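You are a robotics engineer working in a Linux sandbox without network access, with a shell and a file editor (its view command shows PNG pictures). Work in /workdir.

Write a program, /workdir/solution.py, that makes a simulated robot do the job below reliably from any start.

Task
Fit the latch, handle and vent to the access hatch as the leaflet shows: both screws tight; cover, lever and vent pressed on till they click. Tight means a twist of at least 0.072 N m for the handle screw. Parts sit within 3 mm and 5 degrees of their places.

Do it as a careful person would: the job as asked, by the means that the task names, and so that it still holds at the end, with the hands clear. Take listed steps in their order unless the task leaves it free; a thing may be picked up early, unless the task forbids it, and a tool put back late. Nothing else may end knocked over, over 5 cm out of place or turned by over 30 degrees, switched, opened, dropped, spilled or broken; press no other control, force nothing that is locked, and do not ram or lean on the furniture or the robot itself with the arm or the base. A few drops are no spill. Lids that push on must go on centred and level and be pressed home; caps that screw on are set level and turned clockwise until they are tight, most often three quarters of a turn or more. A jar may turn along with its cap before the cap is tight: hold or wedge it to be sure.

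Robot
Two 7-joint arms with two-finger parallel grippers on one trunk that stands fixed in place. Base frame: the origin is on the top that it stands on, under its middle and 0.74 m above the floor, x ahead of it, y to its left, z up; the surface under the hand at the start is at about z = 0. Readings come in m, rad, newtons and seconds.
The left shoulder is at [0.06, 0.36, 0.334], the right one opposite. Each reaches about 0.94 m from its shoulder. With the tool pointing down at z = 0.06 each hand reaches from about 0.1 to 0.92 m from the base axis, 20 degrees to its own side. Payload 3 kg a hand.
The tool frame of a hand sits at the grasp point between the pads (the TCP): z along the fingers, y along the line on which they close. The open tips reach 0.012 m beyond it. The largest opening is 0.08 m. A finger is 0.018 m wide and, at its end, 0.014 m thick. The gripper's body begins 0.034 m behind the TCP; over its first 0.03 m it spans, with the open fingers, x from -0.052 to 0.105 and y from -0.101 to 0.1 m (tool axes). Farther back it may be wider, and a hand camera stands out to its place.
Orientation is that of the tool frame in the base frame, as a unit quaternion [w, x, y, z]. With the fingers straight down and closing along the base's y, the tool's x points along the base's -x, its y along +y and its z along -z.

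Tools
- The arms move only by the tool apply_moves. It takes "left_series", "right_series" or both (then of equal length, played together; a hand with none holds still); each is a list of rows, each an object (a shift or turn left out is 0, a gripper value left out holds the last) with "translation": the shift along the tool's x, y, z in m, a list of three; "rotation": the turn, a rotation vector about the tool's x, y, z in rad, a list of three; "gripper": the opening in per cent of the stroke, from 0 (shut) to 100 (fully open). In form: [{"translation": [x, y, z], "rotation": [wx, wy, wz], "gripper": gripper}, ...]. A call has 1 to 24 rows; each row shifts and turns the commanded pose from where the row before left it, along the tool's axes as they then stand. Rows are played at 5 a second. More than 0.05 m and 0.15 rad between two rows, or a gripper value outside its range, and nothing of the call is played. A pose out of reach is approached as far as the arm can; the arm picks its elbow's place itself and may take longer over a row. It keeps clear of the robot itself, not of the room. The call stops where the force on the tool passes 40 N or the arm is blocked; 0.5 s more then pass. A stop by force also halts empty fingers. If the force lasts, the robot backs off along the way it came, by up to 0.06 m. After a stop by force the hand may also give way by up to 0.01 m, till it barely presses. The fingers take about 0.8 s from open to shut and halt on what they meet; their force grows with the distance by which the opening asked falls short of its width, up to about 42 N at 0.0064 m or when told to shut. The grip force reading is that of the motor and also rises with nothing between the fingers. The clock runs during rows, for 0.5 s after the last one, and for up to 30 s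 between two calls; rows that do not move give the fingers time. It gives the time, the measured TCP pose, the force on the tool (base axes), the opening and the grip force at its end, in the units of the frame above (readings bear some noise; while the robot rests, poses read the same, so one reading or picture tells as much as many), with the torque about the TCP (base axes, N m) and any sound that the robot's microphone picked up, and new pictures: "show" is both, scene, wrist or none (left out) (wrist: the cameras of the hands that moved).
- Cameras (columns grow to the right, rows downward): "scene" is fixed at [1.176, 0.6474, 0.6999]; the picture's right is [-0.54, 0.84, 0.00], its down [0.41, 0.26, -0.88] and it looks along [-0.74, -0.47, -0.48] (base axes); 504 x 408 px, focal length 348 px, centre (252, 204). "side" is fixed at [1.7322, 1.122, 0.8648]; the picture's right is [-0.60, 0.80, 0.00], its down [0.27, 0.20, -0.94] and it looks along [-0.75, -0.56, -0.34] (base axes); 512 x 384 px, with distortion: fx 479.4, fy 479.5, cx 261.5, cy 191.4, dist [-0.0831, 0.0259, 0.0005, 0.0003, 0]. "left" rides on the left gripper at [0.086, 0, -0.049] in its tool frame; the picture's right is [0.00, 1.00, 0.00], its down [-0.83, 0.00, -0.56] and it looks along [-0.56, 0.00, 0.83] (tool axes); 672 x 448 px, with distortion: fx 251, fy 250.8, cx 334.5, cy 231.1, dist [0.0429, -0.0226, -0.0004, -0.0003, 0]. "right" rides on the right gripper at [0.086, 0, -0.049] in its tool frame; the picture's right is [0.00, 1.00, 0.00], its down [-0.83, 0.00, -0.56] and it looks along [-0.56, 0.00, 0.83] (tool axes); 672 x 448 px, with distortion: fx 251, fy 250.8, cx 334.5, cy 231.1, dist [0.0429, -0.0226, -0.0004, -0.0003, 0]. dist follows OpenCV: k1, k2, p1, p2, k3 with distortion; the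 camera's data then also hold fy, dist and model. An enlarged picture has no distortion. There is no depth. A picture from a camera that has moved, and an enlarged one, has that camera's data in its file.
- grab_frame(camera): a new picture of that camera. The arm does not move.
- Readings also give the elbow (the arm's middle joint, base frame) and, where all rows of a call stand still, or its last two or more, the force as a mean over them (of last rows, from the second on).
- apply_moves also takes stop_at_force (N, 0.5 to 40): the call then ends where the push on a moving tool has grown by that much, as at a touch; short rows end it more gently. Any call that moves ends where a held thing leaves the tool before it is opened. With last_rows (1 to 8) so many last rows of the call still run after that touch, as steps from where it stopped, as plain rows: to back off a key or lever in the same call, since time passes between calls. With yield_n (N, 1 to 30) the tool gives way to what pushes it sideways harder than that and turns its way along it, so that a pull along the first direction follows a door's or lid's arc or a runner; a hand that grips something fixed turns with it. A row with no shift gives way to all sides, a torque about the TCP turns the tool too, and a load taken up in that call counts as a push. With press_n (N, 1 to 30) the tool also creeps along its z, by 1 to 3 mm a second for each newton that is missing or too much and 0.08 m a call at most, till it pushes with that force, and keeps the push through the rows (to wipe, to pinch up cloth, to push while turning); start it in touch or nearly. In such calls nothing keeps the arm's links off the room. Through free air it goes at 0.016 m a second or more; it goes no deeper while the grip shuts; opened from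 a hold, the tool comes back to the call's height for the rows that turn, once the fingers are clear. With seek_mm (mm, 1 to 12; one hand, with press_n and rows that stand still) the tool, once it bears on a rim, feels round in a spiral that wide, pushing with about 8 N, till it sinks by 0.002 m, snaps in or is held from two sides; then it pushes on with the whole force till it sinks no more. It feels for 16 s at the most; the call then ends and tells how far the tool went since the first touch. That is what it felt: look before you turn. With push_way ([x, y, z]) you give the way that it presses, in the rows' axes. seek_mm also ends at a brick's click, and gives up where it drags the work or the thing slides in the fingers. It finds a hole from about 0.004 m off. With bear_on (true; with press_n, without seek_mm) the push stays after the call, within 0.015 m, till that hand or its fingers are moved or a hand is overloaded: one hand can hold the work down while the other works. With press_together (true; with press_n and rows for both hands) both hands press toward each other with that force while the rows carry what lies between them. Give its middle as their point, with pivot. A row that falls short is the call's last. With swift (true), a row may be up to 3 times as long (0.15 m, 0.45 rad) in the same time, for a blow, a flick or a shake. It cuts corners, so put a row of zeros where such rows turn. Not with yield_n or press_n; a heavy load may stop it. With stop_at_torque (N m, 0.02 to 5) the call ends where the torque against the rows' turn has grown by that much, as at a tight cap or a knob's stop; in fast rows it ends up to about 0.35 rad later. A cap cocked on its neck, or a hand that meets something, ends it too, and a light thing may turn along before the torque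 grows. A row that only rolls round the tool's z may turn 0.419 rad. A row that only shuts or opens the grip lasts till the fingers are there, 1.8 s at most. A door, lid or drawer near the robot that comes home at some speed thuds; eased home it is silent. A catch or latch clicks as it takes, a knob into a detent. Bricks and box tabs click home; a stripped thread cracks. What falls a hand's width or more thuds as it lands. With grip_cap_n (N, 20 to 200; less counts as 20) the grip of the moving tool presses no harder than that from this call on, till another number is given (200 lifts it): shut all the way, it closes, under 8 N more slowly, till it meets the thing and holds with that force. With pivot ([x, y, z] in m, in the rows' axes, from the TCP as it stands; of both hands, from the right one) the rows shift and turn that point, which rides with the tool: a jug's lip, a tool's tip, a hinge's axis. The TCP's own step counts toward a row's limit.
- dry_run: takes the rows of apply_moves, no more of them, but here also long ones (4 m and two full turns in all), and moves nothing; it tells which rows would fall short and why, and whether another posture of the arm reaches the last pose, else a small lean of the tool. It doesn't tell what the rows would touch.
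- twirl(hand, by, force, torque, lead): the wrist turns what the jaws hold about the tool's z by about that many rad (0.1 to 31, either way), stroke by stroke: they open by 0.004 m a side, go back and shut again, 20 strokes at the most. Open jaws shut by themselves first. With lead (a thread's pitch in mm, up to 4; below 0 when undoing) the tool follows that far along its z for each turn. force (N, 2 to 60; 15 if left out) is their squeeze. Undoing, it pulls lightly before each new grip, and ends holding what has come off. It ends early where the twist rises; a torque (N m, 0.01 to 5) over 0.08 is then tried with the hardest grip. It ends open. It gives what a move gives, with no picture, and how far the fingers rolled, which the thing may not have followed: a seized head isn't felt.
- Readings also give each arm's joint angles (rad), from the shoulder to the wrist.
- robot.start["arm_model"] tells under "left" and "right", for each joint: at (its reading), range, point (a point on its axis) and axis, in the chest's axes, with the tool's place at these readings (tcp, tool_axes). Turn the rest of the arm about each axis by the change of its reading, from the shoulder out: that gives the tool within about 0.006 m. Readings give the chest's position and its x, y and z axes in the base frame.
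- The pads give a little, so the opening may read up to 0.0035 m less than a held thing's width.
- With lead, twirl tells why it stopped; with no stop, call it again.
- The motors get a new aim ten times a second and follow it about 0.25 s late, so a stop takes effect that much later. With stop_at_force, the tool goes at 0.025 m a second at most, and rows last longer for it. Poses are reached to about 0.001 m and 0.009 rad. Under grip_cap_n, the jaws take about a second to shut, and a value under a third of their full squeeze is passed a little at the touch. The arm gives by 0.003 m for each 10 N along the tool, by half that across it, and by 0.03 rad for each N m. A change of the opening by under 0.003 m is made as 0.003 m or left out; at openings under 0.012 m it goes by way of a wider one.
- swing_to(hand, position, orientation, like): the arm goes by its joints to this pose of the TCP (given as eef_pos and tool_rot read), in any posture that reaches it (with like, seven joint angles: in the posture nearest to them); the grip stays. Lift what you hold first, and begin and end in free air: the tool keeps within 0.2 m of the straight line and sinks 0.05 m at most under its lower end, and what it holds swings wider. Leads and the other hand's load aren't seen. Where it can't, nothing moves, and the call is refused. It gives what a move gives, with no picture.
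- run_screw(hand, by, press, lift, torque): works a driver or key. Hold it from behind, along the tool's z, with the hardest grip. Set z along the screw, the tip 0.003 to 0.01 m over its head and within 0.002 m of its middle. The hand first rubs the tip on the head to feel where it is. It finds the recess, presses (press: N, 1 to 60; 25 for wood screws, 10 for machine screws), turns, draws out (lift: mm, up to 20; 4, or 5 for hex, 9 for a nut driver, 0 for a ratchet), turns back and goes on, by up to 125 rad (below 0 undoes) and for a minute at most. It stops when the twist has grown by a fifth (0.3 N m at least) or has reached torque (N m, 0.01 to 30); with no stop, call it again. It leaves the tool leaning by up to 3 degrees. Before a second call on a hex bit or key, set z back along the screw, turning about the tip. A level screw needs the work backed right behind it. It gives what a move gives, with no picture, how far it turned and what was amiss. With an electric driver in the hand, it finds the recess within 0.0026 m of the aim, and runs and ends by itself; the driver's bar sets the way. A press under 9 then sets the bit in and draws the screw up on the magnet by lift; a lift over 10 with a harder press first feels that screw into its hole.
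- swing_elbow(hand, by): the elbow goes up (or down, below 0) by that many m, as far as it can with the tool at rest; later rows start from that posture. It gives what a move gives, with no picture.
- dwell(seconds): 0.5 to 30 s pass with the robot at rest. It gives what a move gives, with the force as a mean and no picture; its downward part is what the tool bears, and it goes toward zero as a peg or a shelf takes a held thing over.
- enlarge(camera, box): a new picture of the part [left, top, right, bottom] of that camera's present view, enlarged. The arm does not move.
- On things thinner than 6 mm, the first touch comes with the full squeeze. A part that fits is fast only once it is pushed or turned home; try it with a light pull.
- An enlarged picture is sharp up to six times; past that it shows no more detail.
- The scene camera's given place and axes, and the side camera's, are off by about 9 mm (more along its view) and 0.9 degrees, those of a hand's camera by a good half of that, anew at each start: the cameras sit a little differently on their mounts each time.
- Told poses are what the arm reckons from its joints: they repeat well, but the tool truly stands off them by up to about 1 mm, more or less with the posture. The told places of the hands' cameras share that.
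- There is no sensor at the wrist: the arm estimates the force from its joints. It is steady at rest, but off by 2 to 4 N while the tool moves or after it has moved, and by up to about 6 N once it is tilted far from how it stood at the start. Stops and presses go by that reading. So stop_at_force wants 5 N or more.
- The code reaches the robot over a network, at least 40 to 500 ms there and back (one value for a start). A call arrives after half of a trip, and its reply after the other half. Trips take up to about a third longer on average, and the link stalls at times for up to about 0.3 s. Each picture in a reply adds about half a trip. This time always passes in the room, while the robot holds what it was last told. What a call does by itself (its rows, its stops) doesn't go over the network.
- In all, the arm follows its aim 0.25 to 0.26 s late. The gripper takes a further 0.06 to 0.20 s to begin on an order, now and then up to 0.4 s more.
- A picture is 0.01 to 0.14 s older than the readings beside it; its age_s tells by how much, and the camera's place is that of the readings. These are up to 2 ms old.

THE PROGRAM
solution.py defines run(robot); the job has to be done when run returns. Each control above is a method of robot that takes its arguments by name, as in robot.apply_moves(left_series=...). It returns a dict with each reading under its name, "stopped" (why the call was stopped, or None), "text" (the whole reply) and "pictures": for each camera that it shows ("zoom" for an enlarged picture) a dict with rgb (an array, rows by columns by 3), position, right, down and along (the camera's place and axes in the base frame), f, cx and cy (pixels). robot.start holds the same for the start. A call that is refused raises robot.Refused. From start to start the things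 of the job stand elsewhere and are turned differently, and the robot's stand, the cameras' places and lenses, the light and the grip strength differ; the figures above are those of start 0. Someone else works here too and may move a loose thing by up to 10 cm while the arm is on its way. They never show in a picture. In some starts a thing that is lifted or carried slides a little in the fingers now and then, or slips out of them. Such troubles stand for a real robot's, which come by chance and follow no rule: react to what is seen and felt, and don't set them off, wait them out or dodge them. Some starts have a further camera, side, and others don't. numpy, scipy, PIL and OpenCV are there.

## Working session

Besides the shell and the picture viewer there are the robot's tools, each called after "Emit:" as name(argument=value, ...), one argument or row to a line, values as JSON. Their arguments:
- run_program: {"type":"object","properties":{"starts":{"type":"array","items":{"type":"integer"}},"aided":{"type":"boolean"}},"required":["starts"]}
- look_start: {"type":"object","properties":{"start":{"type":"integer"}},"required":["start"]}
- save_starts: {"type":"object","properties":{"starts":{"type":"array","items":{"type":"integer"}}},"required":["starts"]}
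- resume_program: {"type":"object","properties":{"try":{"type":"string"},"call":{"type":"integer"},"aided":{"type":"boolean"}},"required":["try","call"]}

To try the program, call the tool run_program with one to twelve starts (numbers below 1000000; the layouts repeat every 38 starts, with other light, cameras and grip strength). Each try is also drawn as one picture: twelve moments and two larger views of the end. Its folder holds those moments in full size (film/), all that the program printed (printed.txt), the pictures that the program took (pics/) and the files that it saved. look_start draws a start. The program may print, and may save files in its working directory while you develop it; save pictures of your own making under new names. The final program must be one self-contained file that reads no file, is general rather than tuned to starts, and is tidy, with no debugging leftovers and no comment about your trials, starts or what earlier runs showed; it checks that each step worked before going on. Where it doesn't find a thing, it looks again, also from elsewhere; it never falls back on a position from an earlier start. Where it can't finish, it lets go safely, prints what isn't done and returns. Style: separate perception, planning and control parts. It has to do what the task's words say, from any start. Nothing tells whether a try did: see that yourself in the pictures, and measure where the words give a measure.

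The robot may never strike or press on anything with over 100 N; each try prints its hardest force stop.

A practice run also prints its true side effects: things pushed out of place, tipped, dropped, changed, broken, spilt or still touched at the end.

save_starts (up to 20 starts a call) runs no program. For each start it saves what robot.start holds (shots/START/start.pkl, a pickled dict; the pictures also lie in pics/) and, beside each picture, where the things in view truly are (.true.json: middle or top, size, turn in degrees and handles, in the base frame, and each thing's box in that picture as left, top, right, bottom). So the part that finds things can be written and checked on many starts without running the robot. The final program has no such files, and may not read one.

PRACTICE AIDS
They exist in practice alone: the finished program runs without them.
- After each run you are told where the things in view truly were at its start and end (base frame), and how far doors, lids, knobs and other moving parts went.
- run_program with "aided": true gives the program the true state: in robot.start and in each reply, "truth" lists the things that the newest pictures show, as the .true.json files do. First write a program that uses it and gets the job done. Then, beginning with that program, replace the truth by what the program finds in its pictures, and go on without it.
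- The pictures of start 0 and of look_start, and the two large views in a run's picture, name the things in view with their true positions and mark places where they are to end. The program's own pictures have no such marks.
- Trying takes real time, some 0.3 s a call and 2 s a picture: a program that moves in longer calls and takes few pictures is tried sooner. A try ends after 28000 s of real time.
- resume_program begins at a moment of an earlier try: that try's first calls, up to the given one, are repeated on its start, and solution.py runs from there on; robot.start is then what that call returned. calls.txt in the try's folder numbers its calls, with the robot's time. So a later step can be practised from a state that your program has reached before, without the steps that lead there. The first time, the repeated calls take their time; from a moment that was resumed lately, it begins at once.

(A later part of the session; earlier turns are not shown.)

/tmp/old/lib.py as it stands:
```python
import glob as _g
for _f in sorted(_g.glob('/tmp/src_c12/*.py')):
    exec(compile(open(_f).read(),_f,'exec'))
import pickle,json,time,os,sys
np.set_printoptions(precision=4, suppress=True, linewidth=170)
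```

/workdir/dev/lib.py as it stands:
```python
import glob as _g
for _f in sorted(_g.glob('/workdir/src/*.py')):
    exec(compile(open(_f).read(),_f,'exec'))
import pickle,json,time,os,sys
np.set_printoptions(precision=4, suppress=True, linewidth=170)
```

```bash
cd /workdir; ls runs/051_start433/pics | grep png | head -150 | tr '\n' ' '; echo; sed -n 150,260p runs/051_start433/calls.txt | tr '\n' ';'; cat dev/rig.py; cat dev/mm.py
```

```text
000_left.png 000_right.png 000_scene.png 000_side.png 005_left.png 007_right.png 010_left.png 012_right.png 016_zoom.png 018_zoom.png 021_zoom.png 023_zoom.png 026_zoom.png 029_zoom.png 031_zoom.png 034_zoom.png 036_zoom.png 039_zoom.png 041_zoom.png 044_zoom.png 046_zoom.png 049_zoom.png 051_zoom.png 054_zoom.png 056_zoom.png 059_zoom.png 065_zoom.png 068_zoom.png 078_zoom.png 088_zoom.png 091_zoom.png 094_zoom.png 1000_zoom.png 1005_zoom.png 1008_zoom.png 1009_zoom.png 1011_zoom.png 1012_zoom.png 1018_zoom.png 1019_zoom.png 1025_zoom.png 1026_zoom.png 1032_zoom.png 1033_zoom.png 1039_zoom.png 1040_zoom.png 1046_zoom.png 1047_zoom.png 104_zoom.png 1054_zoom.png 1055_zoom.png 1061_zoom.png 1062_zoom.png 1068_zoom.png 1069_zoom.png 106_zoom.png 1075_zoom.png 1076_zoom.png 1091_zoom.png 1093_zoom.png 1095_zoom.png 1097_zoom.png 1100_zoom.png 1105_zoom.png 1108_zoom.png 1109_zoom.png 110_zoom.png 1111_zoom.png 1112_zoom.png 1119_zoom.png 1120_zoom.png 1123_zoom.png 1125_zoom.png 1134_zoom.png 1137_zoom.png 1140_zoom.png 1145_zoom.png 1148_zoom.png 1149_zoom.png 1151_zoom.png 1152_zoom.png 1158_zoom.png 1159_zoom.png 1165_zoom.png 1166_zoom.png 1172_zoom.png 1173_zoom.png 1179_zoom.png 1180_zoom.png 1187_zoom.png 1188_zoom.png 1194_zoom.png 1195_zoom.png 119_zoom.png 1201_zoom.png 1202_zoom.png 1208_zoom.png 1209_zoom.png 1215_zoom.png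 1216_zoom.png 121_zoom.png 1231_zoom.png 1233_zoom.png 1235_zoom.png 1237_zoom.png 1240_zoom.png 1245_zoom.png 1248_zoom.png 1249_zoom.png 1252_zoom.png 1253_zoom.png 1259_zoom.png 125_zoom.png 1260_zoom.png 1266_zoom.png 1267_zoom.png 1273_zoom.png 1274_zoom.png 1280_zoom.png 1281_zoom.png 1287_zoom.png 1288_zoom.png 1294_zoom.png 1295_zoom.png 1301_zoom.png 1302_zoom.png 1308_zoom.png 1309_zoom.png 1315_zoom.png 1316_zoom.png 1331_zoom.png 1333_zoom.png 1336_zoom.png 1338_zoom.png 1340_zoom.png 1342_zoom.png 1344_zoom.png 1346_zoom.png 1349_zoom.png 134_zoom.png 1352_zoom.png 1355_zoom.png 1357_zoom.png 1359_zoom.png 1361_zoom.png 1363_zoom.png 1365_zoom.png 1368_zoom.png 1373_zoom.png 1376_zoom.png 
150 304.7 s swing_to;151 305.0 s enlarge;152 312.2 s swing_to;153 313.5 s swing_to;154 313.8 s enlarge;155 315.6 s apply_moves;156 318.4 s apply_moves;157 319.7 s apply_moves;158 322.5 s apply_moves;159 322.8 s enlarge;160 326.2 s swing_to;161 328.2 s swing_to;162 330.2 s swing_to;163 330.6 s enlarge;164 331.2 s enlarge;165 332.7 s apply_moves;166 333.0 s enlarge;167 333.6 s enlarge;168 334.9 s apply_moves;169 338.5 s apply_moves;170 339.5 s apply_moves;171 340.8 s apply_moves;172 342.0 s apply_moves;173 344.0 s apply_moves;174 345.6 s apply_moves;175 347.5 s swing_to;176 347.8 s enlarge;177 351.1 s swing_to;178 351.4 s enlarge;179 354.3 s swing_to;180 354.6 s enlarge;181 359.1 s swing_to;182 359.4 s enlarge;183 363.2 s swing_to;184 363.6 s enlarge;185 365.2 s apply_moves;186 369.6 s apply_moves;187 371.4 s apply_moves;188 374.4 s apply_moves;189 374.8 s enlarge;190 376.5 s swing_to;191 376.8 s enlarge;192 377.4 s enlarge;193 378.9 s apply_moves;194 379.2 s enlarge;195 379.8 s enlarge;196 381.1 s apply_moves;197 384.9 s apply_moves;198 386.6 s apply_moves;199 389.0 s apply_moves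;200 390.4 s apply_moves;201 391.9 s swing_to;202 392.2 s enlarge;203 395.4 s swing_to;204 395.7 s enlarge;205 399.3 s swing_to;206 399.6 s enlarge;207 401.9 s swing_to;208 402.3 s enlarge;209 412.0 s swing_to;210 413.9 s swing_to;211 414.4 s enlarge;212 415.8 s apply_moves;213 420.6 s apply_moves;214 421.6 s apply_moves;215 423.2 s apply_moves;216 425.0 s apply_moves;217 426.2 s apply_moves;218 429.0 s swing_to;219 429.3 s enlarge;220 433.3 s swing_to;221 433.6 s enlarge;222 438.0 s swing_to;223 438.5 s enlarge;224 440.8 s swing_to;225 441.1 s enlarge;226 443.0 s swing_to;227 443.3 s enlarge;228 446.2 s swing_to;229 446.5 s enlarge;230 448.4 s swing_to;231 448.7 s enlarge;232 450.2 s apply_moves;233 454.6 s apply_moves;234 456.4 s apply_moves;235 459.4 s apply_moves;236 459.7 s enlarge;237 462.9 s swing_to;238 463.2 s enlarge;239 463.9 s enlarge;240 465.3 s apply_moves;241 465.7 s enlarge;242 466.3 s enlarge;243 467.6 s apply_moves;244 471.2 s apply_moves;245 472.7 s apply_moves;246 474.3 s apply_moves;247 475.7 s apply_moves;248 477.3 s swing_to;249 477.6 s enlarge;250 480.9 s swing_to;251 481.2 s enlarge;252 487.6 s swing_to;253 490.0 s swing_to;254 490.3 s enlarge;255 493.8 s swing_to;256 494.2 s enlarge;257 505.7 s swing_to;258 506.0 s enlarge;259 507.8 s apply_moves;260 512.6 s apply_moves;# dev harness around the real job: logging, overlays, checkpoints
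import lib
from h import *
STATE=dict(k=0,robot=None)
def f1(v): return '['+' '.join('%.1f'%x for x in v)+']'
def dshow(T): a,b=show(T); return f1(a)+f1(b)
import builtins
def both(*a,**k):
    with open('log.txt','a') as o: builtins.print(*a,file=o)
    if a[0].startswith(('Trouble','GAVE','END','Not done','Done')): builtins.print(*(str(x)[:110].replace('Trouble while trying to ','T ') for x in a))
import h
lib.print=h.print=print=both
def log(*a): print('  #%d t%.0f'%(STATE['robot'].n,STATE['robot'].last['t']),*a)
_bf=lib.best_fit
def bf(pictures,shape,poses,sp,reach,blockers,restarts=0,pivot=None,worth="merit"):
    f=_bf(pictures,shape,poses,sp,reach,blockers,restarts,pivot,worth); fr=sys._getframe(1); who=fr.f_code.co_name
    if who=='match': who=fr.f_back.f_code.co_name
    if who=='best_of': who='measure_load'
    if who=='fits_at_seat': who='inspect'
    if who!='search_part':
        name=[k.name for k in vars(lib).values() if isinstance(k,Kind) and k.shape is shape]; name=name[0] if name else 'hole' if shape is SCREW_HOLE else 'plate'; STATE['k']+=1
        mid=apply(poses[0],shape.corners().mean(0)); P=frame(mid,pivot[:3,:3] if who=='measure_load' else None)
        log(f"{STATE['k']} {who} {name} s{f.score:.2f} sh{f.share:.2f} d",dshow(inverse(P)@f.pose@inverse(poses[0])@P))
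        os.makedirs('my',exist_ok=True); ps=f.pictures[-2:]
        cv2.imwrite(f"my/{STATE['k']:03d}_{who}_{name}.jpg",np.hstack([overlay(p,shape,f.pose,f.camera(f.pictures.index(p)),blockers,gain=1.3) for p in ps]))
    return f
lib.best_fit=bf
def wrap_method(cls,name,before=None,after=None):
    f=getattr(cls,name)
    def g(self,*a,**k):
        if before: before(self,*a,**k)
        r=f(self,*a,**k)
        if after: after(self,r,*a,**k)
        return r
    setattr(cls,name,g)
lean=lambda T:np.arccos(min(1,-T[2,2]))/DEG
wrap_method(Handling,'take',lambda s,t,r:log('TAKE',t.name,'lean %.0f'%lean(r.tool),'open %.0f'%(r.opening/MM),'nudged'*r.is_nudged,'tcp',f1(place_of(inverse(r.held))/MM)),lambda s,_,t,r:log('gap %.1f'%(s.hand.opening/MM)))
wrap_method(Handling,'let_go',lambda s,*a:log('LETGO',s.held.name,'lean %.0f'%lean(s.hand.pose),'F',f1(s.hand.force),'at',dshow(inverse(s.world.hatch.pose)@s.hand.pose@s.hand.load[1])))
wrap_method(Handling,'drag_hatch',lambda s,g:log('DRAG',dshow(inverse(s.world.bench)@s.world.hatch.pose),'->',dshow(inverse(s.world.bench)@g)))
wrap_method(Handling,'make_way',lambda s,p,at_seat:log('MAKEWAY',p.name,at_seat))
wrap_method(Handling,'rest',lambda s:log('REST',s.hand.side,s.held and s.held.name))
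wrap_method(Sight,'calibrate',None,lambda s,*a:log('CALIB',s.hand.side,dshow(s.hand.mount)))
wrap_method(Handling,'park',lambda s,p,k:log('PARK',p.name))
wrap_method(Sight,'survey',None,lambda s,_:log('SURVEY',s.hand.side,'mount',dshow(s.hand.mount),'missing',[p.name for p in s.world.parts if p.pose is None]))
def rd(s,r,reply):
    if STATE['robot'] is None: return
    e=' | '.join(l for l in extra(reply).split(' | ') if l and not l.startswith(('stopped','the call','Enlarged','stops so far'))) if 'text' in reply else ''
    if reply.get('stopped') or e and reply is not s.robot.start: log('REPLY',(reply.get('stopped') or '').replace('stopped in ','').replace('the force on the tool changed by as much','touch')[:60],e[:330],'z %.1f'%(s.pose[2,3]/MM),'F',f1(s.force))
wrap_method(Hand,'read',None,rd)
import traceback
def traced(f):
    def g(*a,**k):
        try: return f(*a,**k)
        except Trouble: raise
        except Exception as e:
            if 'Refused' not in type(e).__name__: print('Trouble BUG',traceback.format_exc()[-100:]); print('TRACE',traceback.format_exc())
            raise
    return g
for nm in ('get_ready','fit','tighten_screws','recover','withdraw'): setattr(Job,nm,traced(getattr(Job,nm)))
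_si=lib.Slid.__init__
def si(s,*a): log('SLID',*a); _si(s,*a)
lib.Slid.__init__=si
def go(robot,ck=None,upto=None,patch=None):
    robot=Proxy(robot); t0=time.time()
    if ck: job,first,STATE['k']=restore(ck,robot)
    else: job,first=Job(robot),0
    STATE['robot']=robot
    if patch: patch(job)
    for i,(name,step) in list(enumerate(job.steps()))[first:upto]:
        print('STEP',i,name,'real %.0f'%(time.time()-t0))
        if not job.insist(name,step): print('GAVE UP',name); break
        checkpoint(str(i+1),robot,(job,i+1,STATE['k']))
    job.insist('get clear',job.withdraw)
    print('END real %.0f'%(time.time()-t0),'calls',robot.n,'t',robot.last['t'])
    return job
import sys,cv2,numpy as np
# usage: mm.py cols scale files... (keeps aspect; pads)
cols=int(sys.argv[1]); sc=float(sys.argv[2]); ims=[]
for f in sys.argv[3:]:
    i=cv2.imread(f)
    for k in range(0,i.shape[1],672) if i.shape[1]%672==0 else [None]:
        j=i if k is None else i[:,k:k+672]
        j=cv2.resize(j,(int(672*sc),int(448*sc)),interpolation=cv2.INTER_AREA if sc<1 else cv2.INTER_CUBIC)
        cv2.putText(j,f.split('/')[-1][:-4],(4,14),0,0.5,(0,255,255),1); ims.append(j)
while len(ims)%cols: ims.append(np.zeros_like(ims[0]))
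cv2.imwrite('/workdir/pics/m.png',np.vstack([np.hstack(ims[i:i+cols]) for i in range(0,len(ims),cols)]))
```

```bash
cd /workdir; cat src/e_planning.py
```

```text
# ======================================================================================
# Planning: clearance and routes
# ======================================================================================

class Trouble(Exception):
    """A step did not work as it was planned."""


class Unreachable(Trouble):
    """The arm has no way to where it is wanted."""


class Cramped(Trouble):
    """The working hand has no room, and nothing that it could move would give it any."""


class Slid(Trouble):
    """A part no longer sits in the fingers as the plan has it."""


class Thing:
    """A part with its last known pose, which is None while it is lost or held."""

    def __init__(self, name, kind, pose=None, seat=None):
        self.name, self.kind, self.pose, self.seat = name, kind, pose, seat
        self.fitted = False
        self.is_tight = False
        self.presses = self.misses = self.sightings = self.vain_searches = 0
        self.taken_from = None
        self.last_place = None
        self.searched = []

    @property
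    def middle(self):
        return apply(self.pose, self.kind.middle)


class World:
    """What is known about the room."""

    MAST = (False, shift(-0.03, 0, 0.5), np.array([0.11, 0.07, 0.5]))
    UNSEEN = (False, shift(0.85, 0, 0), np.array([0.65, 1.2, 0.37]))
    BENCH_TOP = np.array([[-0.2, -0.1], [0.57, 0.27]])

    def __init__(self):
        self.bench = None
        self.is_surveyed = False
        self.hatch, self.driver = Thing("hatch", HATCH), Thing("driver", DRIVER)
        self.parts = [Thing(seat.name, seat.kind, seat=seat) for seat in SEATS]
        self.things = [self.hatch, self.driver, *self.parts]
        self.arms = {}
        self.sounds = ""
        # Within the present step: the tool poses of grasps that failed, and how often there was no room to go on.
        self.mishaps, self.cramps = [], 0

    def riders(self):
        """The parts that are in or on the hatch."""
        return [part for part in self.parts if part.fitted or part.pose is not None
                and is_inside(False, np.array([0.125, 0.095, 0.2]), apply(inverse(self.hatch.pose), part.middle))]

    def loose(self):
        return [part for part in self.parts if part.pose is not None and not part.fitted]

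    def move_hatch(self, pose):
        for part in self.riders():
            part.pose = rigid(pose @ inverse(self.hatch.pose) @ part.pose)
        self.hatch.pose = rigid(pose)

    def shapes(self, without=()):
        """The holders and the things, each with its pose."""
        fixed = [] if self.bench is None else [(HOLDERS, self.bench), (LEAFLET, self.bench)]
        return fixed + [(t.kind.shape, t.pose) for t in self.things if t.pose is not None and t not in without]

    def solids(self, without=()):
        return [solid for shape, pose in self.shapes(without) for solid in shape.placed(pose)]

    def obstacles(self, side, without=()):
        fixed = [self.UNSEEN] if self.bench is None else SURROUNDINGS.placed(self.bench)
        if self.bench is not None and not self.is_surveyed:
            fixed.append((True, self.bench, np.array([0.06, 0.06, 0.24])))
        others = [solid for other, solids in self.arms.items() if other != side for solid in solids]
        return Solids(fixed + [self.MAST] + others + self.solids(without))

    def overhang(self, points):
        """How far points lie beyond the edge of the bench."""
        local = apply(inverse(self.bench), points)[..., :2]
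        return np.maximum(self.BENCH_TOP[0] - local, local - self.BENCH_TOP[1]).max(-1)


class Solids:
    """Boxes and cylinders, with the distances of other things from them."""

    def __init__(self, placed):
        self.round, self.poses, self.halves = (np.array(column) for column in zip(*placed))
        self.spans = self.extents(slice(None), self.poses[:, :3, :3])

    def distances(self, points):
        axes = self.poses[:, :3, :3]
        local = points @ np.hstack(list(axes)) - np.einsum("oj,oji->oi", self.poses[:, :3, 3], axes).ravel()
        local = np.abs(local).reshape(points.shape[:-1] + (-1, 3))
        local[..., self.round, 0] = np.hypot(local[..., self.round, 0], local[..., self.round, 1])
        local[..., self.round, 1] = 0
        beyond = local - self.halves
        return np.linalg.norm(np.maximum(beyond, 0), axis=-1) + np.minimum(beyond.max(-1), 0)

    def extents(self, index, axes):
        """How far solids reach along axes that are given in their own frames."""
        sizes = np.abs(axes) * self.halves[index, None]
        return sizes[..., 2] + np.where(self.round[index, None], np.hypot(sizes[..., 0], sizes[..., 1]),
                                        sizes[..., 0] + sizes[..., 1])

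    def lowest(self, poses):
        """The height of our lowest point, for each pose that we may be put in."""
        placed = np.asarray(poses)[:, None] @ self.poses
        return (placed[..., 2, 3] - self.extents(slice(None), placed[..., 2:3, :3])[..., 0]).min(1)

    def gaps(self, others, poses, far=0.03, enough=-np.inf):
        """For each pose of the other solids and each of these, at least how far it is from all of ours.

        A pose is not looked at further once one of its gaps is found to be under enough.
        """
        placed = np.asarray(poses)[:, None] @ others.poses
        centres, spans = placed[..., :3, 3], others.extents(slice(None), placed[..., :3, :3])
        gaps = np.full(placed.shape[:2], far)
        for o, pose in enumerate(self.poses):
            offsets = centres - pose[:3, 3]
            n, k = np.nonzero(np.all(np.abs(offsets) - spans - self.spans[o] < gaps[..., None], -1)
                              & (gaps.min(1, keepdims=True) >= enough))
            if not len(n):
                continue
            theirs, offset = placed[n, k, :3, :3].transpose(0, 2, 1) @ pose[:3, :3], offsets[n, k] @ pose[:3, :3]
            apart = np.full(len(n), -np.inf)
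            for axes_of in (self.face_axes, self.edge_axes):
                near = np.nonzero(apart < gaps[n, k])[0]
                if len(near):
                    axes = axes_of(theirs[near], offset[near])
                    along = np.abs(axes @ offset[near, :, None])[..., 0] - self.extents([o], axes)
                    along -= others.extents(k[near], axes @ theirs[near].transpose(0, 2, 1))
                    apart[near] = np.maximum(apart[near], along.max(1))
            gaps[n, k] = np.minimum(gaps[n, k], apart)
        return gaps

    @staticmethod
    def face_axes(theirs, offset):
        radial = unit(offset[:, None] * (1, 1, 0) + 1e-7)
        return np.concatenate([np.broadcast_to(np.eye(3), theirs.shape), theirs, radial], 1)

    @staticmethod
    def edge_axes(theirs, _):
        return unit(np.concatenate([theirs @ skew(axis) for axis in np.eye(3)], 1) + 1e-7)


@functools.lru_cache(maxsize=None)
def hand_solids(millimetres):
    return Solids(hand_shape(millimetres * MM).solids)


class Space:
    """The room that one arm has, with its fingers at some opening and maybe a load between them.

    A load is a kind and its pose in the tool frame.
    """

    BODY_MARGIN = np.where(np.arange(len(hand_shape(0).solids)) < 8, 0, 2 * MM)
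    ARM_MARGIN = 8 * MM
    FOOT_MARGIN, LOW_FOOT_MARGIN = 18 * MM, 13 * MM
    FREE = 12 * MM
    CLUTTER = 56 * MM

    def __init__(self, world, arm, opening, load=None, without=()):
        self.world, self.arm, self.load = world, arm, load
        self.obstacles = world.obstacles(arm.side, without)
        self.hand = hand_solids(round(opening / MM))
        self.carried = None if load is None else Solids(load[0].shape.placed(load[1]))

    def hand_gaps(self, poses):
        return (self.obstacles.gaps(self.hand, poses) - self.BODY_MARGIN).min(1)

    def gaps(self, poses):
        """The clearance in free air, which begins above whatever may lie on the bench unnoticed."""
        gaps = np.minimum(self.hand_gaps(poses), self.hand.lowest(poses) - self.CLUTTER)
        if self.load is not None:
            gaps = np.min([gaps, self.obstacles.gaps(self.carried, poses).min(1),
                           self.carried.lowest(poses) - self.CLUTTER], 0)
        return gaps

    def arm_gaps(self, joints):
        """The clearance of the links from the room, and of forearm and hand from the arm's own foot."""
        arm, links = self.arm, self.arm.links(joints)
        centres, tools = arm.spheres(links), links[:, 7] @ arm.tool
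        moving, lower, outer = arm.sphere_links >= 2, arm.sphere_links <= 2, arm.sphere_links >= 5
        room = self.obstacles.distances(centres[:, moving]).min(-1) - arm.radii[moving]
        own = (np.linalg.norm(centres[:, outer, None] - centres[:, None, arm.sphere_links <= 1], axis=-1)
               - arm.radii[outer, None] - arm.radii[arm.sphere_links <= 1])
        in_tool = (centres[:, lower] - tools[:, None, :3, 3]) @ tools[:, :3, :3]
        is_low = centres[:, lower, 2] < arm.shoulder[2] - 0.15
        hand = self.hand.distances(in_tool).min(-1) - arm.radii[lower] - self.LOW_FOOT_MARGIN * is_low
        return np.min([room.min(1) - self.ARM_MARGIN, own.min((1, 2)) - self.FOOT_MARGIN, hand.min(1)], 0)

    def postures(self, *poses):
        """Postures at the first pose from which the arm can glide through the others, and their costs.

        In a glide the arm goes on to whichever posture is nearest.
        """
        later = None
        for index, pose in reversed(list(enumerate(poses))):
            joints = self.arm.postures(pose)
            costs = np.where(self.arm.slack(joints) > 0.02, 0.0, np.inf)
            if later is not None:
                distance, angle = difference(pose, poses[index + 1])
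                nearest = np.linalg.norm(joints[:, None] - later[0], axis=-1).argmin(1)
                is_smooth = np.abs(joints - later[0][nearest]).max(1) < 0.2 + 6 * distance + 1.5 * angle
                costs = np.maximum(costs, np.where(is_smooth, later[1][nearest], np.inf))
            good = np.nonzero(costs < np.inf)[0]
            if len(good):
                gaps = self.arm_gaps(joints[good])
                crowding = np.where(gaps < 0, np.inf, 1.5 * np.maximum(1 - gaps / (20 * MM), 0))
                costs[good] = np.maximum(costs[good], self.arm.strain(joints[good]) + crowding)
            later = joints, costs
            if not np.any(costs < np.inf):
                break
        return joints[costs < np.inf], costs[costs < np.inf]

    def ranked_postures(self, now, *poses):
        """Unlike ones of these postures with their costs, the best first for an arm that comes from the given one."""
        joints, costs = self.postures(*poses)
        costs = costs + 0.3 * np.abs(joints - now).max(1) + 0.1 * np.linalg.norm(joints - now, axis=1)
        while np.any(costs < np.inf):
            best = joints[np.argmin(costs)]
            yield best, costs.min()
            costs[np.abs(joints - best).max(1) < 0.8] = np.inf

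    def best_posture(self, now, *poses):
        return next(self.ranked_postures(now, *poses), (None, np.inf))

    def lifted(self, pose, least=0.0):
        """The pose raised till the hand is in free air, or None."""
        poses = np.array([moved(pose, EZ * height) for height in np.arange(least, least + 0.24, 0.01)])
        free = np.nonzero(self.gaps(poses) > self.FREE + 4 * MM)[0]
        return poses[free[0]] if len(free) else None

    def can_swing(self, a, b):
        shares = np.linspace(0, 1, 3 + int(np.abs(b - a).sum() / 0.06))
        joints = a + shares[:, None] * (b - a)
        tools = self.arm.links(joints)[:, 7] @ self.arm.tool
        places = tools[:, :3, 3]
        line = places[0] + shares[:, None] * (places[-1] - places[0])
        if np.linalg.norm(places - line, axis=1).max() > 0.16 or places[:, 2].min() < line[:, 2].min() - 0.04:
            return False
        if self.load is not None:
            overhang, leans = self.world.overhang(places), np.arccos(-tools[:, 2, 2].clip(-1, 1))
            if overhang.max() > max(overhang[[0, -1]].max() + 5 * MM, -0.04):
                return False
            if leans.max() > leans[[0, -1]].max() + 25 * DEG:
                return False
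        for gaps, wanted in ((self.gaps(tools), self.FREE), (self.arm_gaps(joints), 0)):
            if gaps.min() < min(wanted, gaps[0] - 1 * MM, max(gaps[-1] - 1 * MM, wanted / 2)):
                return False
        return True

    def stops_between(self, a, b, random):
        """Postures that a route may pass through, in ever wider batches, some of them well away from the arm's foot."""
        ends = [self.arm.forward(a), self.arm.forward(b)]
        for wide, radius in ((0, 0), (0, 0), (0.5, 0), (1, 0), (0.3, 0.3),
                             (1, 0), (0.5, 0.35), (1.5, 0), (1, 0.4), (1.5, 0)):
            batch = []
            for share, height in itertools.product((0, 0.25, 0.5, 0.75, 1), (0.04, 0.12)):
                near = np.clip(a + share * (b - a) + random.normal(0, 0.5 * wide, 7), self.arm.low, self.arm.high)
                pose = self.arm.forward(near)
                pose[:3, 3] = blend(*ends, share)[:3, 3] + random.normal(0, 0.01 + 0.05 * wide, 3)
                pose[2, 3] = max(pose[2, 3], 0.05) + height * (1 + wide)
                outward = (place_of(pose) - self.arm.shoulder) * (1, 1, 0)
                pose = self.lifted(moved(pose, unit(outward) * max(radius - np.linalg.norm(outward), 0)))
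                joints = [] if pose is None else self.postures(pose)[0]
                if len(joints):
                    batch.append(joints[np.argmin(np.linalg.norm(joints - near, axis=1))])
            yield batch

    def route(self, a, b):
        """The postures to swing through from a to b, or None."""
        if self.can_swing(a, b):
            return [b]
        nodes, checked = [a, b], {(0, 1): False}
        for batch in self.stops_between(a, b, np.random.default_rng(1)):
            nodes += batch
            heights = np.array([self.arm.forward(node)[2, 3] for node in nodes])
            swings = np.abs(np.array(nodes)[:, None] - nodes).max(-1)
            costs = 0.8 + 1.35 * swings + (2 if self.load is None else 6) * heights
            while True:
                for edge, passable in checked.items():
                    costs[edge] = costs[edge] if passable else np.inf
                before = csgraph.dijkstra(costs, indices=0, return_predecessors=True)[1]
                if before[1] < 0:
                    break
                chain = [1]
                while chain[0]:
                    chain.insert(0, before[chain[0]])
                for i, j in zip(chain, chain[1:]):
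                    if (i, j) not in checked:
                        checked[i, j] = self.can_swing(nodes[i], nodes[j])
                    if not checked[i, j]:
                        break
                else:
                    return [nodes[i] for i in chain[1:]]
        return None
```

```bash
cd /workdir; ls runs/051_start433/pics | grep png | grep zoom | sed 's/_zoom.png//' | sort -n | head -110 | tr '\n' ' '; echo; cd runs/051_start433/pics; python ../../../dev/mm.py 4 0.5 $(ls | grep zoom.png | sort -n | awk -F_ '$1>=186 && $1<=268' | tail -24)
```

```text
016 018 021 023 026 029 031 034 036 039 041 044 046 049 051 054 056 059 065 068 078 088 091 094 104 106 110 119 121 125 134 137 139 141 144 149 152 153 155 156 171 173 178 182 186 191 197 198 200 201 210 213 215 217 219 225 227 228 230 231 239 241 243 245 249 257 259 262 264 266 268 270 275 278 279 281 282 289 291 295 297 299 305 310 317 320 323 328 331 332 334 335 340 346 348 351 353 356 361 368 376 378 381 386 389 390 392 393 400 401 
```

View /workdir/pics/m.png

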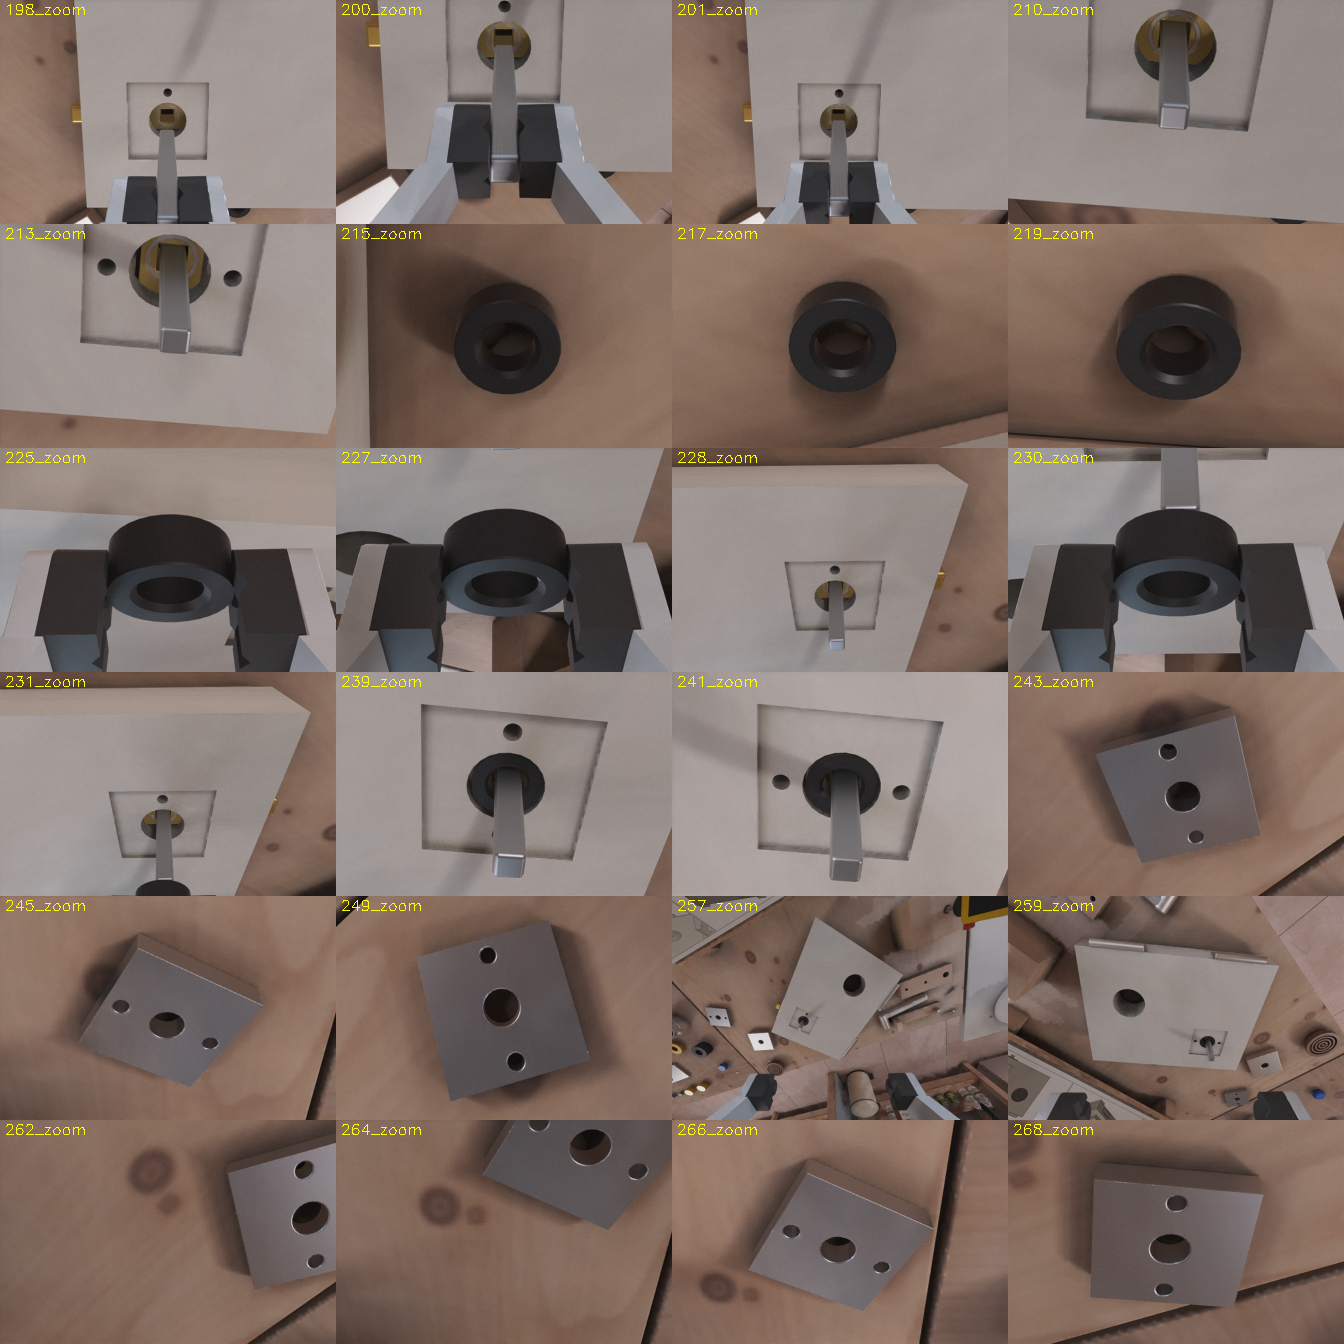

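```bash
cd /workdir/runs/051_start433/pics; python ../../../dev/mm.py 4 0.5 $(ls | grep zoom.png | sort -n | awk -F_ '$1>=289 && $1<=420' | head -28)
```

```text
(no output)
```

View /workdir/pics/m.png

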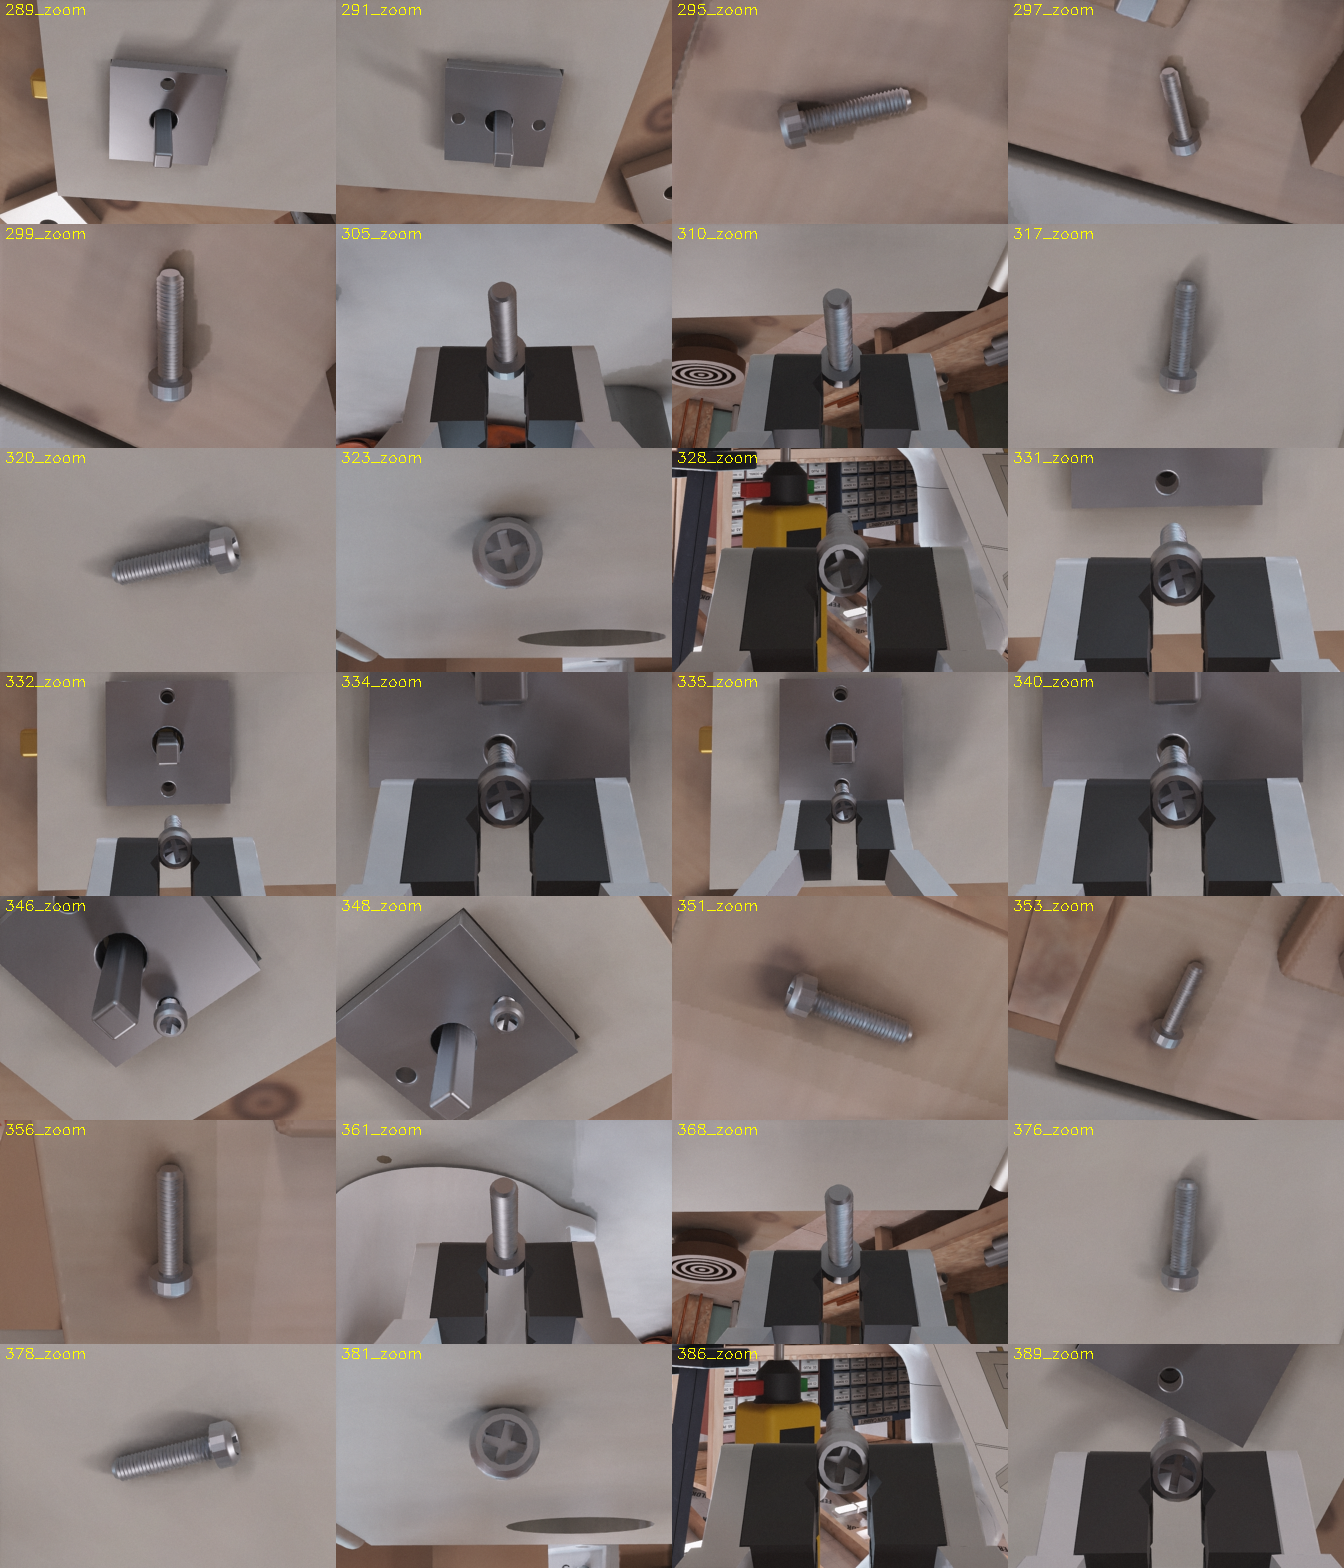

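```bash
cd /workdir/runs/051_start433/pics; python ../../../dev/mm.py 4 0.5 $(ls | grep zoom.png | sort -n | awk -F_ '$1>=389 && $1<=560' | head -28); sed -n 300,400p ../calls.txt | tr '\n' ';'
```

```text
300 583.0 s swing_to;301 583.2 s enlarge;302 586.6 s swing_to;303 586.9 s enlarge;304 592.4 s swing_to;305 594.5 s swing_to;306 594.8 s enlarge;307 598.9 s swing_to;308 599.2 s enlarge;309 613.3 s swing_to;310 613.6 s enlarge;311 615.4 s apply_moves;312 620.3 s apply_moves;313 621.5 s apply_moves;314 624.5 s apply_moves;315 624.8 s enlarge;316 628.4 s swing_to;317 630.8 s swing_to;318 632.6 s swing_to;319 635.8 s swing_to;320 636.1 s enlarge;321 637.7 s apply_moves;322 640.1 s apply_moves;323 641.5 s apply_moves;324 643.1 s apply_moves;325 644.8 s apply_moves;326 646.9 s swing_to;327 647.2 s enlarge;328 651.2 s swing_to;329 651.5 s enlarge;330 655.6 s swing_to;331 657.1 s swing_to;332 657.5 s enlarge;333 659.4 s apply_moves;334 662.4 s apply_moves;335 663.6 s apply_moves;336 665.6 s apply_moves;337 665.9 s enlarge;338 669.0 s swing_to;339 671.1 s swing_to;340 671.5 s enlarge;341 672.4 s enlarge;342 674.1 s apply_moves;343 674.4 s enlarge;344 675.4 s enlarge;345 676.6 s apply_moves;346 678.9 s apply_moves;347 680.0 s apply_moves;348 681.5 s apply_moves;349 682.9 s apply_moves;350 683.2 s enlarge;351 684.2 s enlarge;352 685.5 s apply_moves;353 687.8 s apply_moves;354 689.8 s apply_moves;355 690.1 s enlarge;356 693.0 s apply_moves;357 694.0 s apply_moves;358 695.2 s apply_moves;359 696.6 s apply_moves;360 696.9 s enlarge;361 697.8 s enlarge;362 699.3 s apply_moves;363 702.1 s apply_moves;364 703.1 s apply_moves;365 704.3 s apply_moves;366 705.8 s apply_moves;367 706.1 s enlarge;368 707.0 s enlarge;369 708.4 s apply_moves;370 710.6 s apply_moves;371 711.6 s apply_moves;372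 712.8 s apply_moves;373 714.2 s apply_moves;374 714.5 s enlarge;375 715.5 s enlarge;376 716.8 s apply_moves;377 719.3 s apply_moves;378 720.3 s apply_moves;379 721.5 s apply_moves;380 722.9 s apply_moves;381 723.2 s enlarge;382 724.0 s enlarge;383 725.2 s apply_moves;384 727.6 s apply_moves;385 728.6 s apply_moves;386 730.4 s apply_moves;387 731.8 s apply_moves;388 732.1 s enlarge;389 733.0 s enlarge;390 735.2 s apply_moves;391 741.8 s swing_to;392 743.7 s swing_to;393 744.0 s enlarge;394 745.6 s apply_moves;395 748.0 s apply_moves;396 749.2 s apply_moves;397 750.8 s apply_moves;398 752.4 s apply_moves;399 753.8 s swing_to;400 755.7 s swing_to;
```

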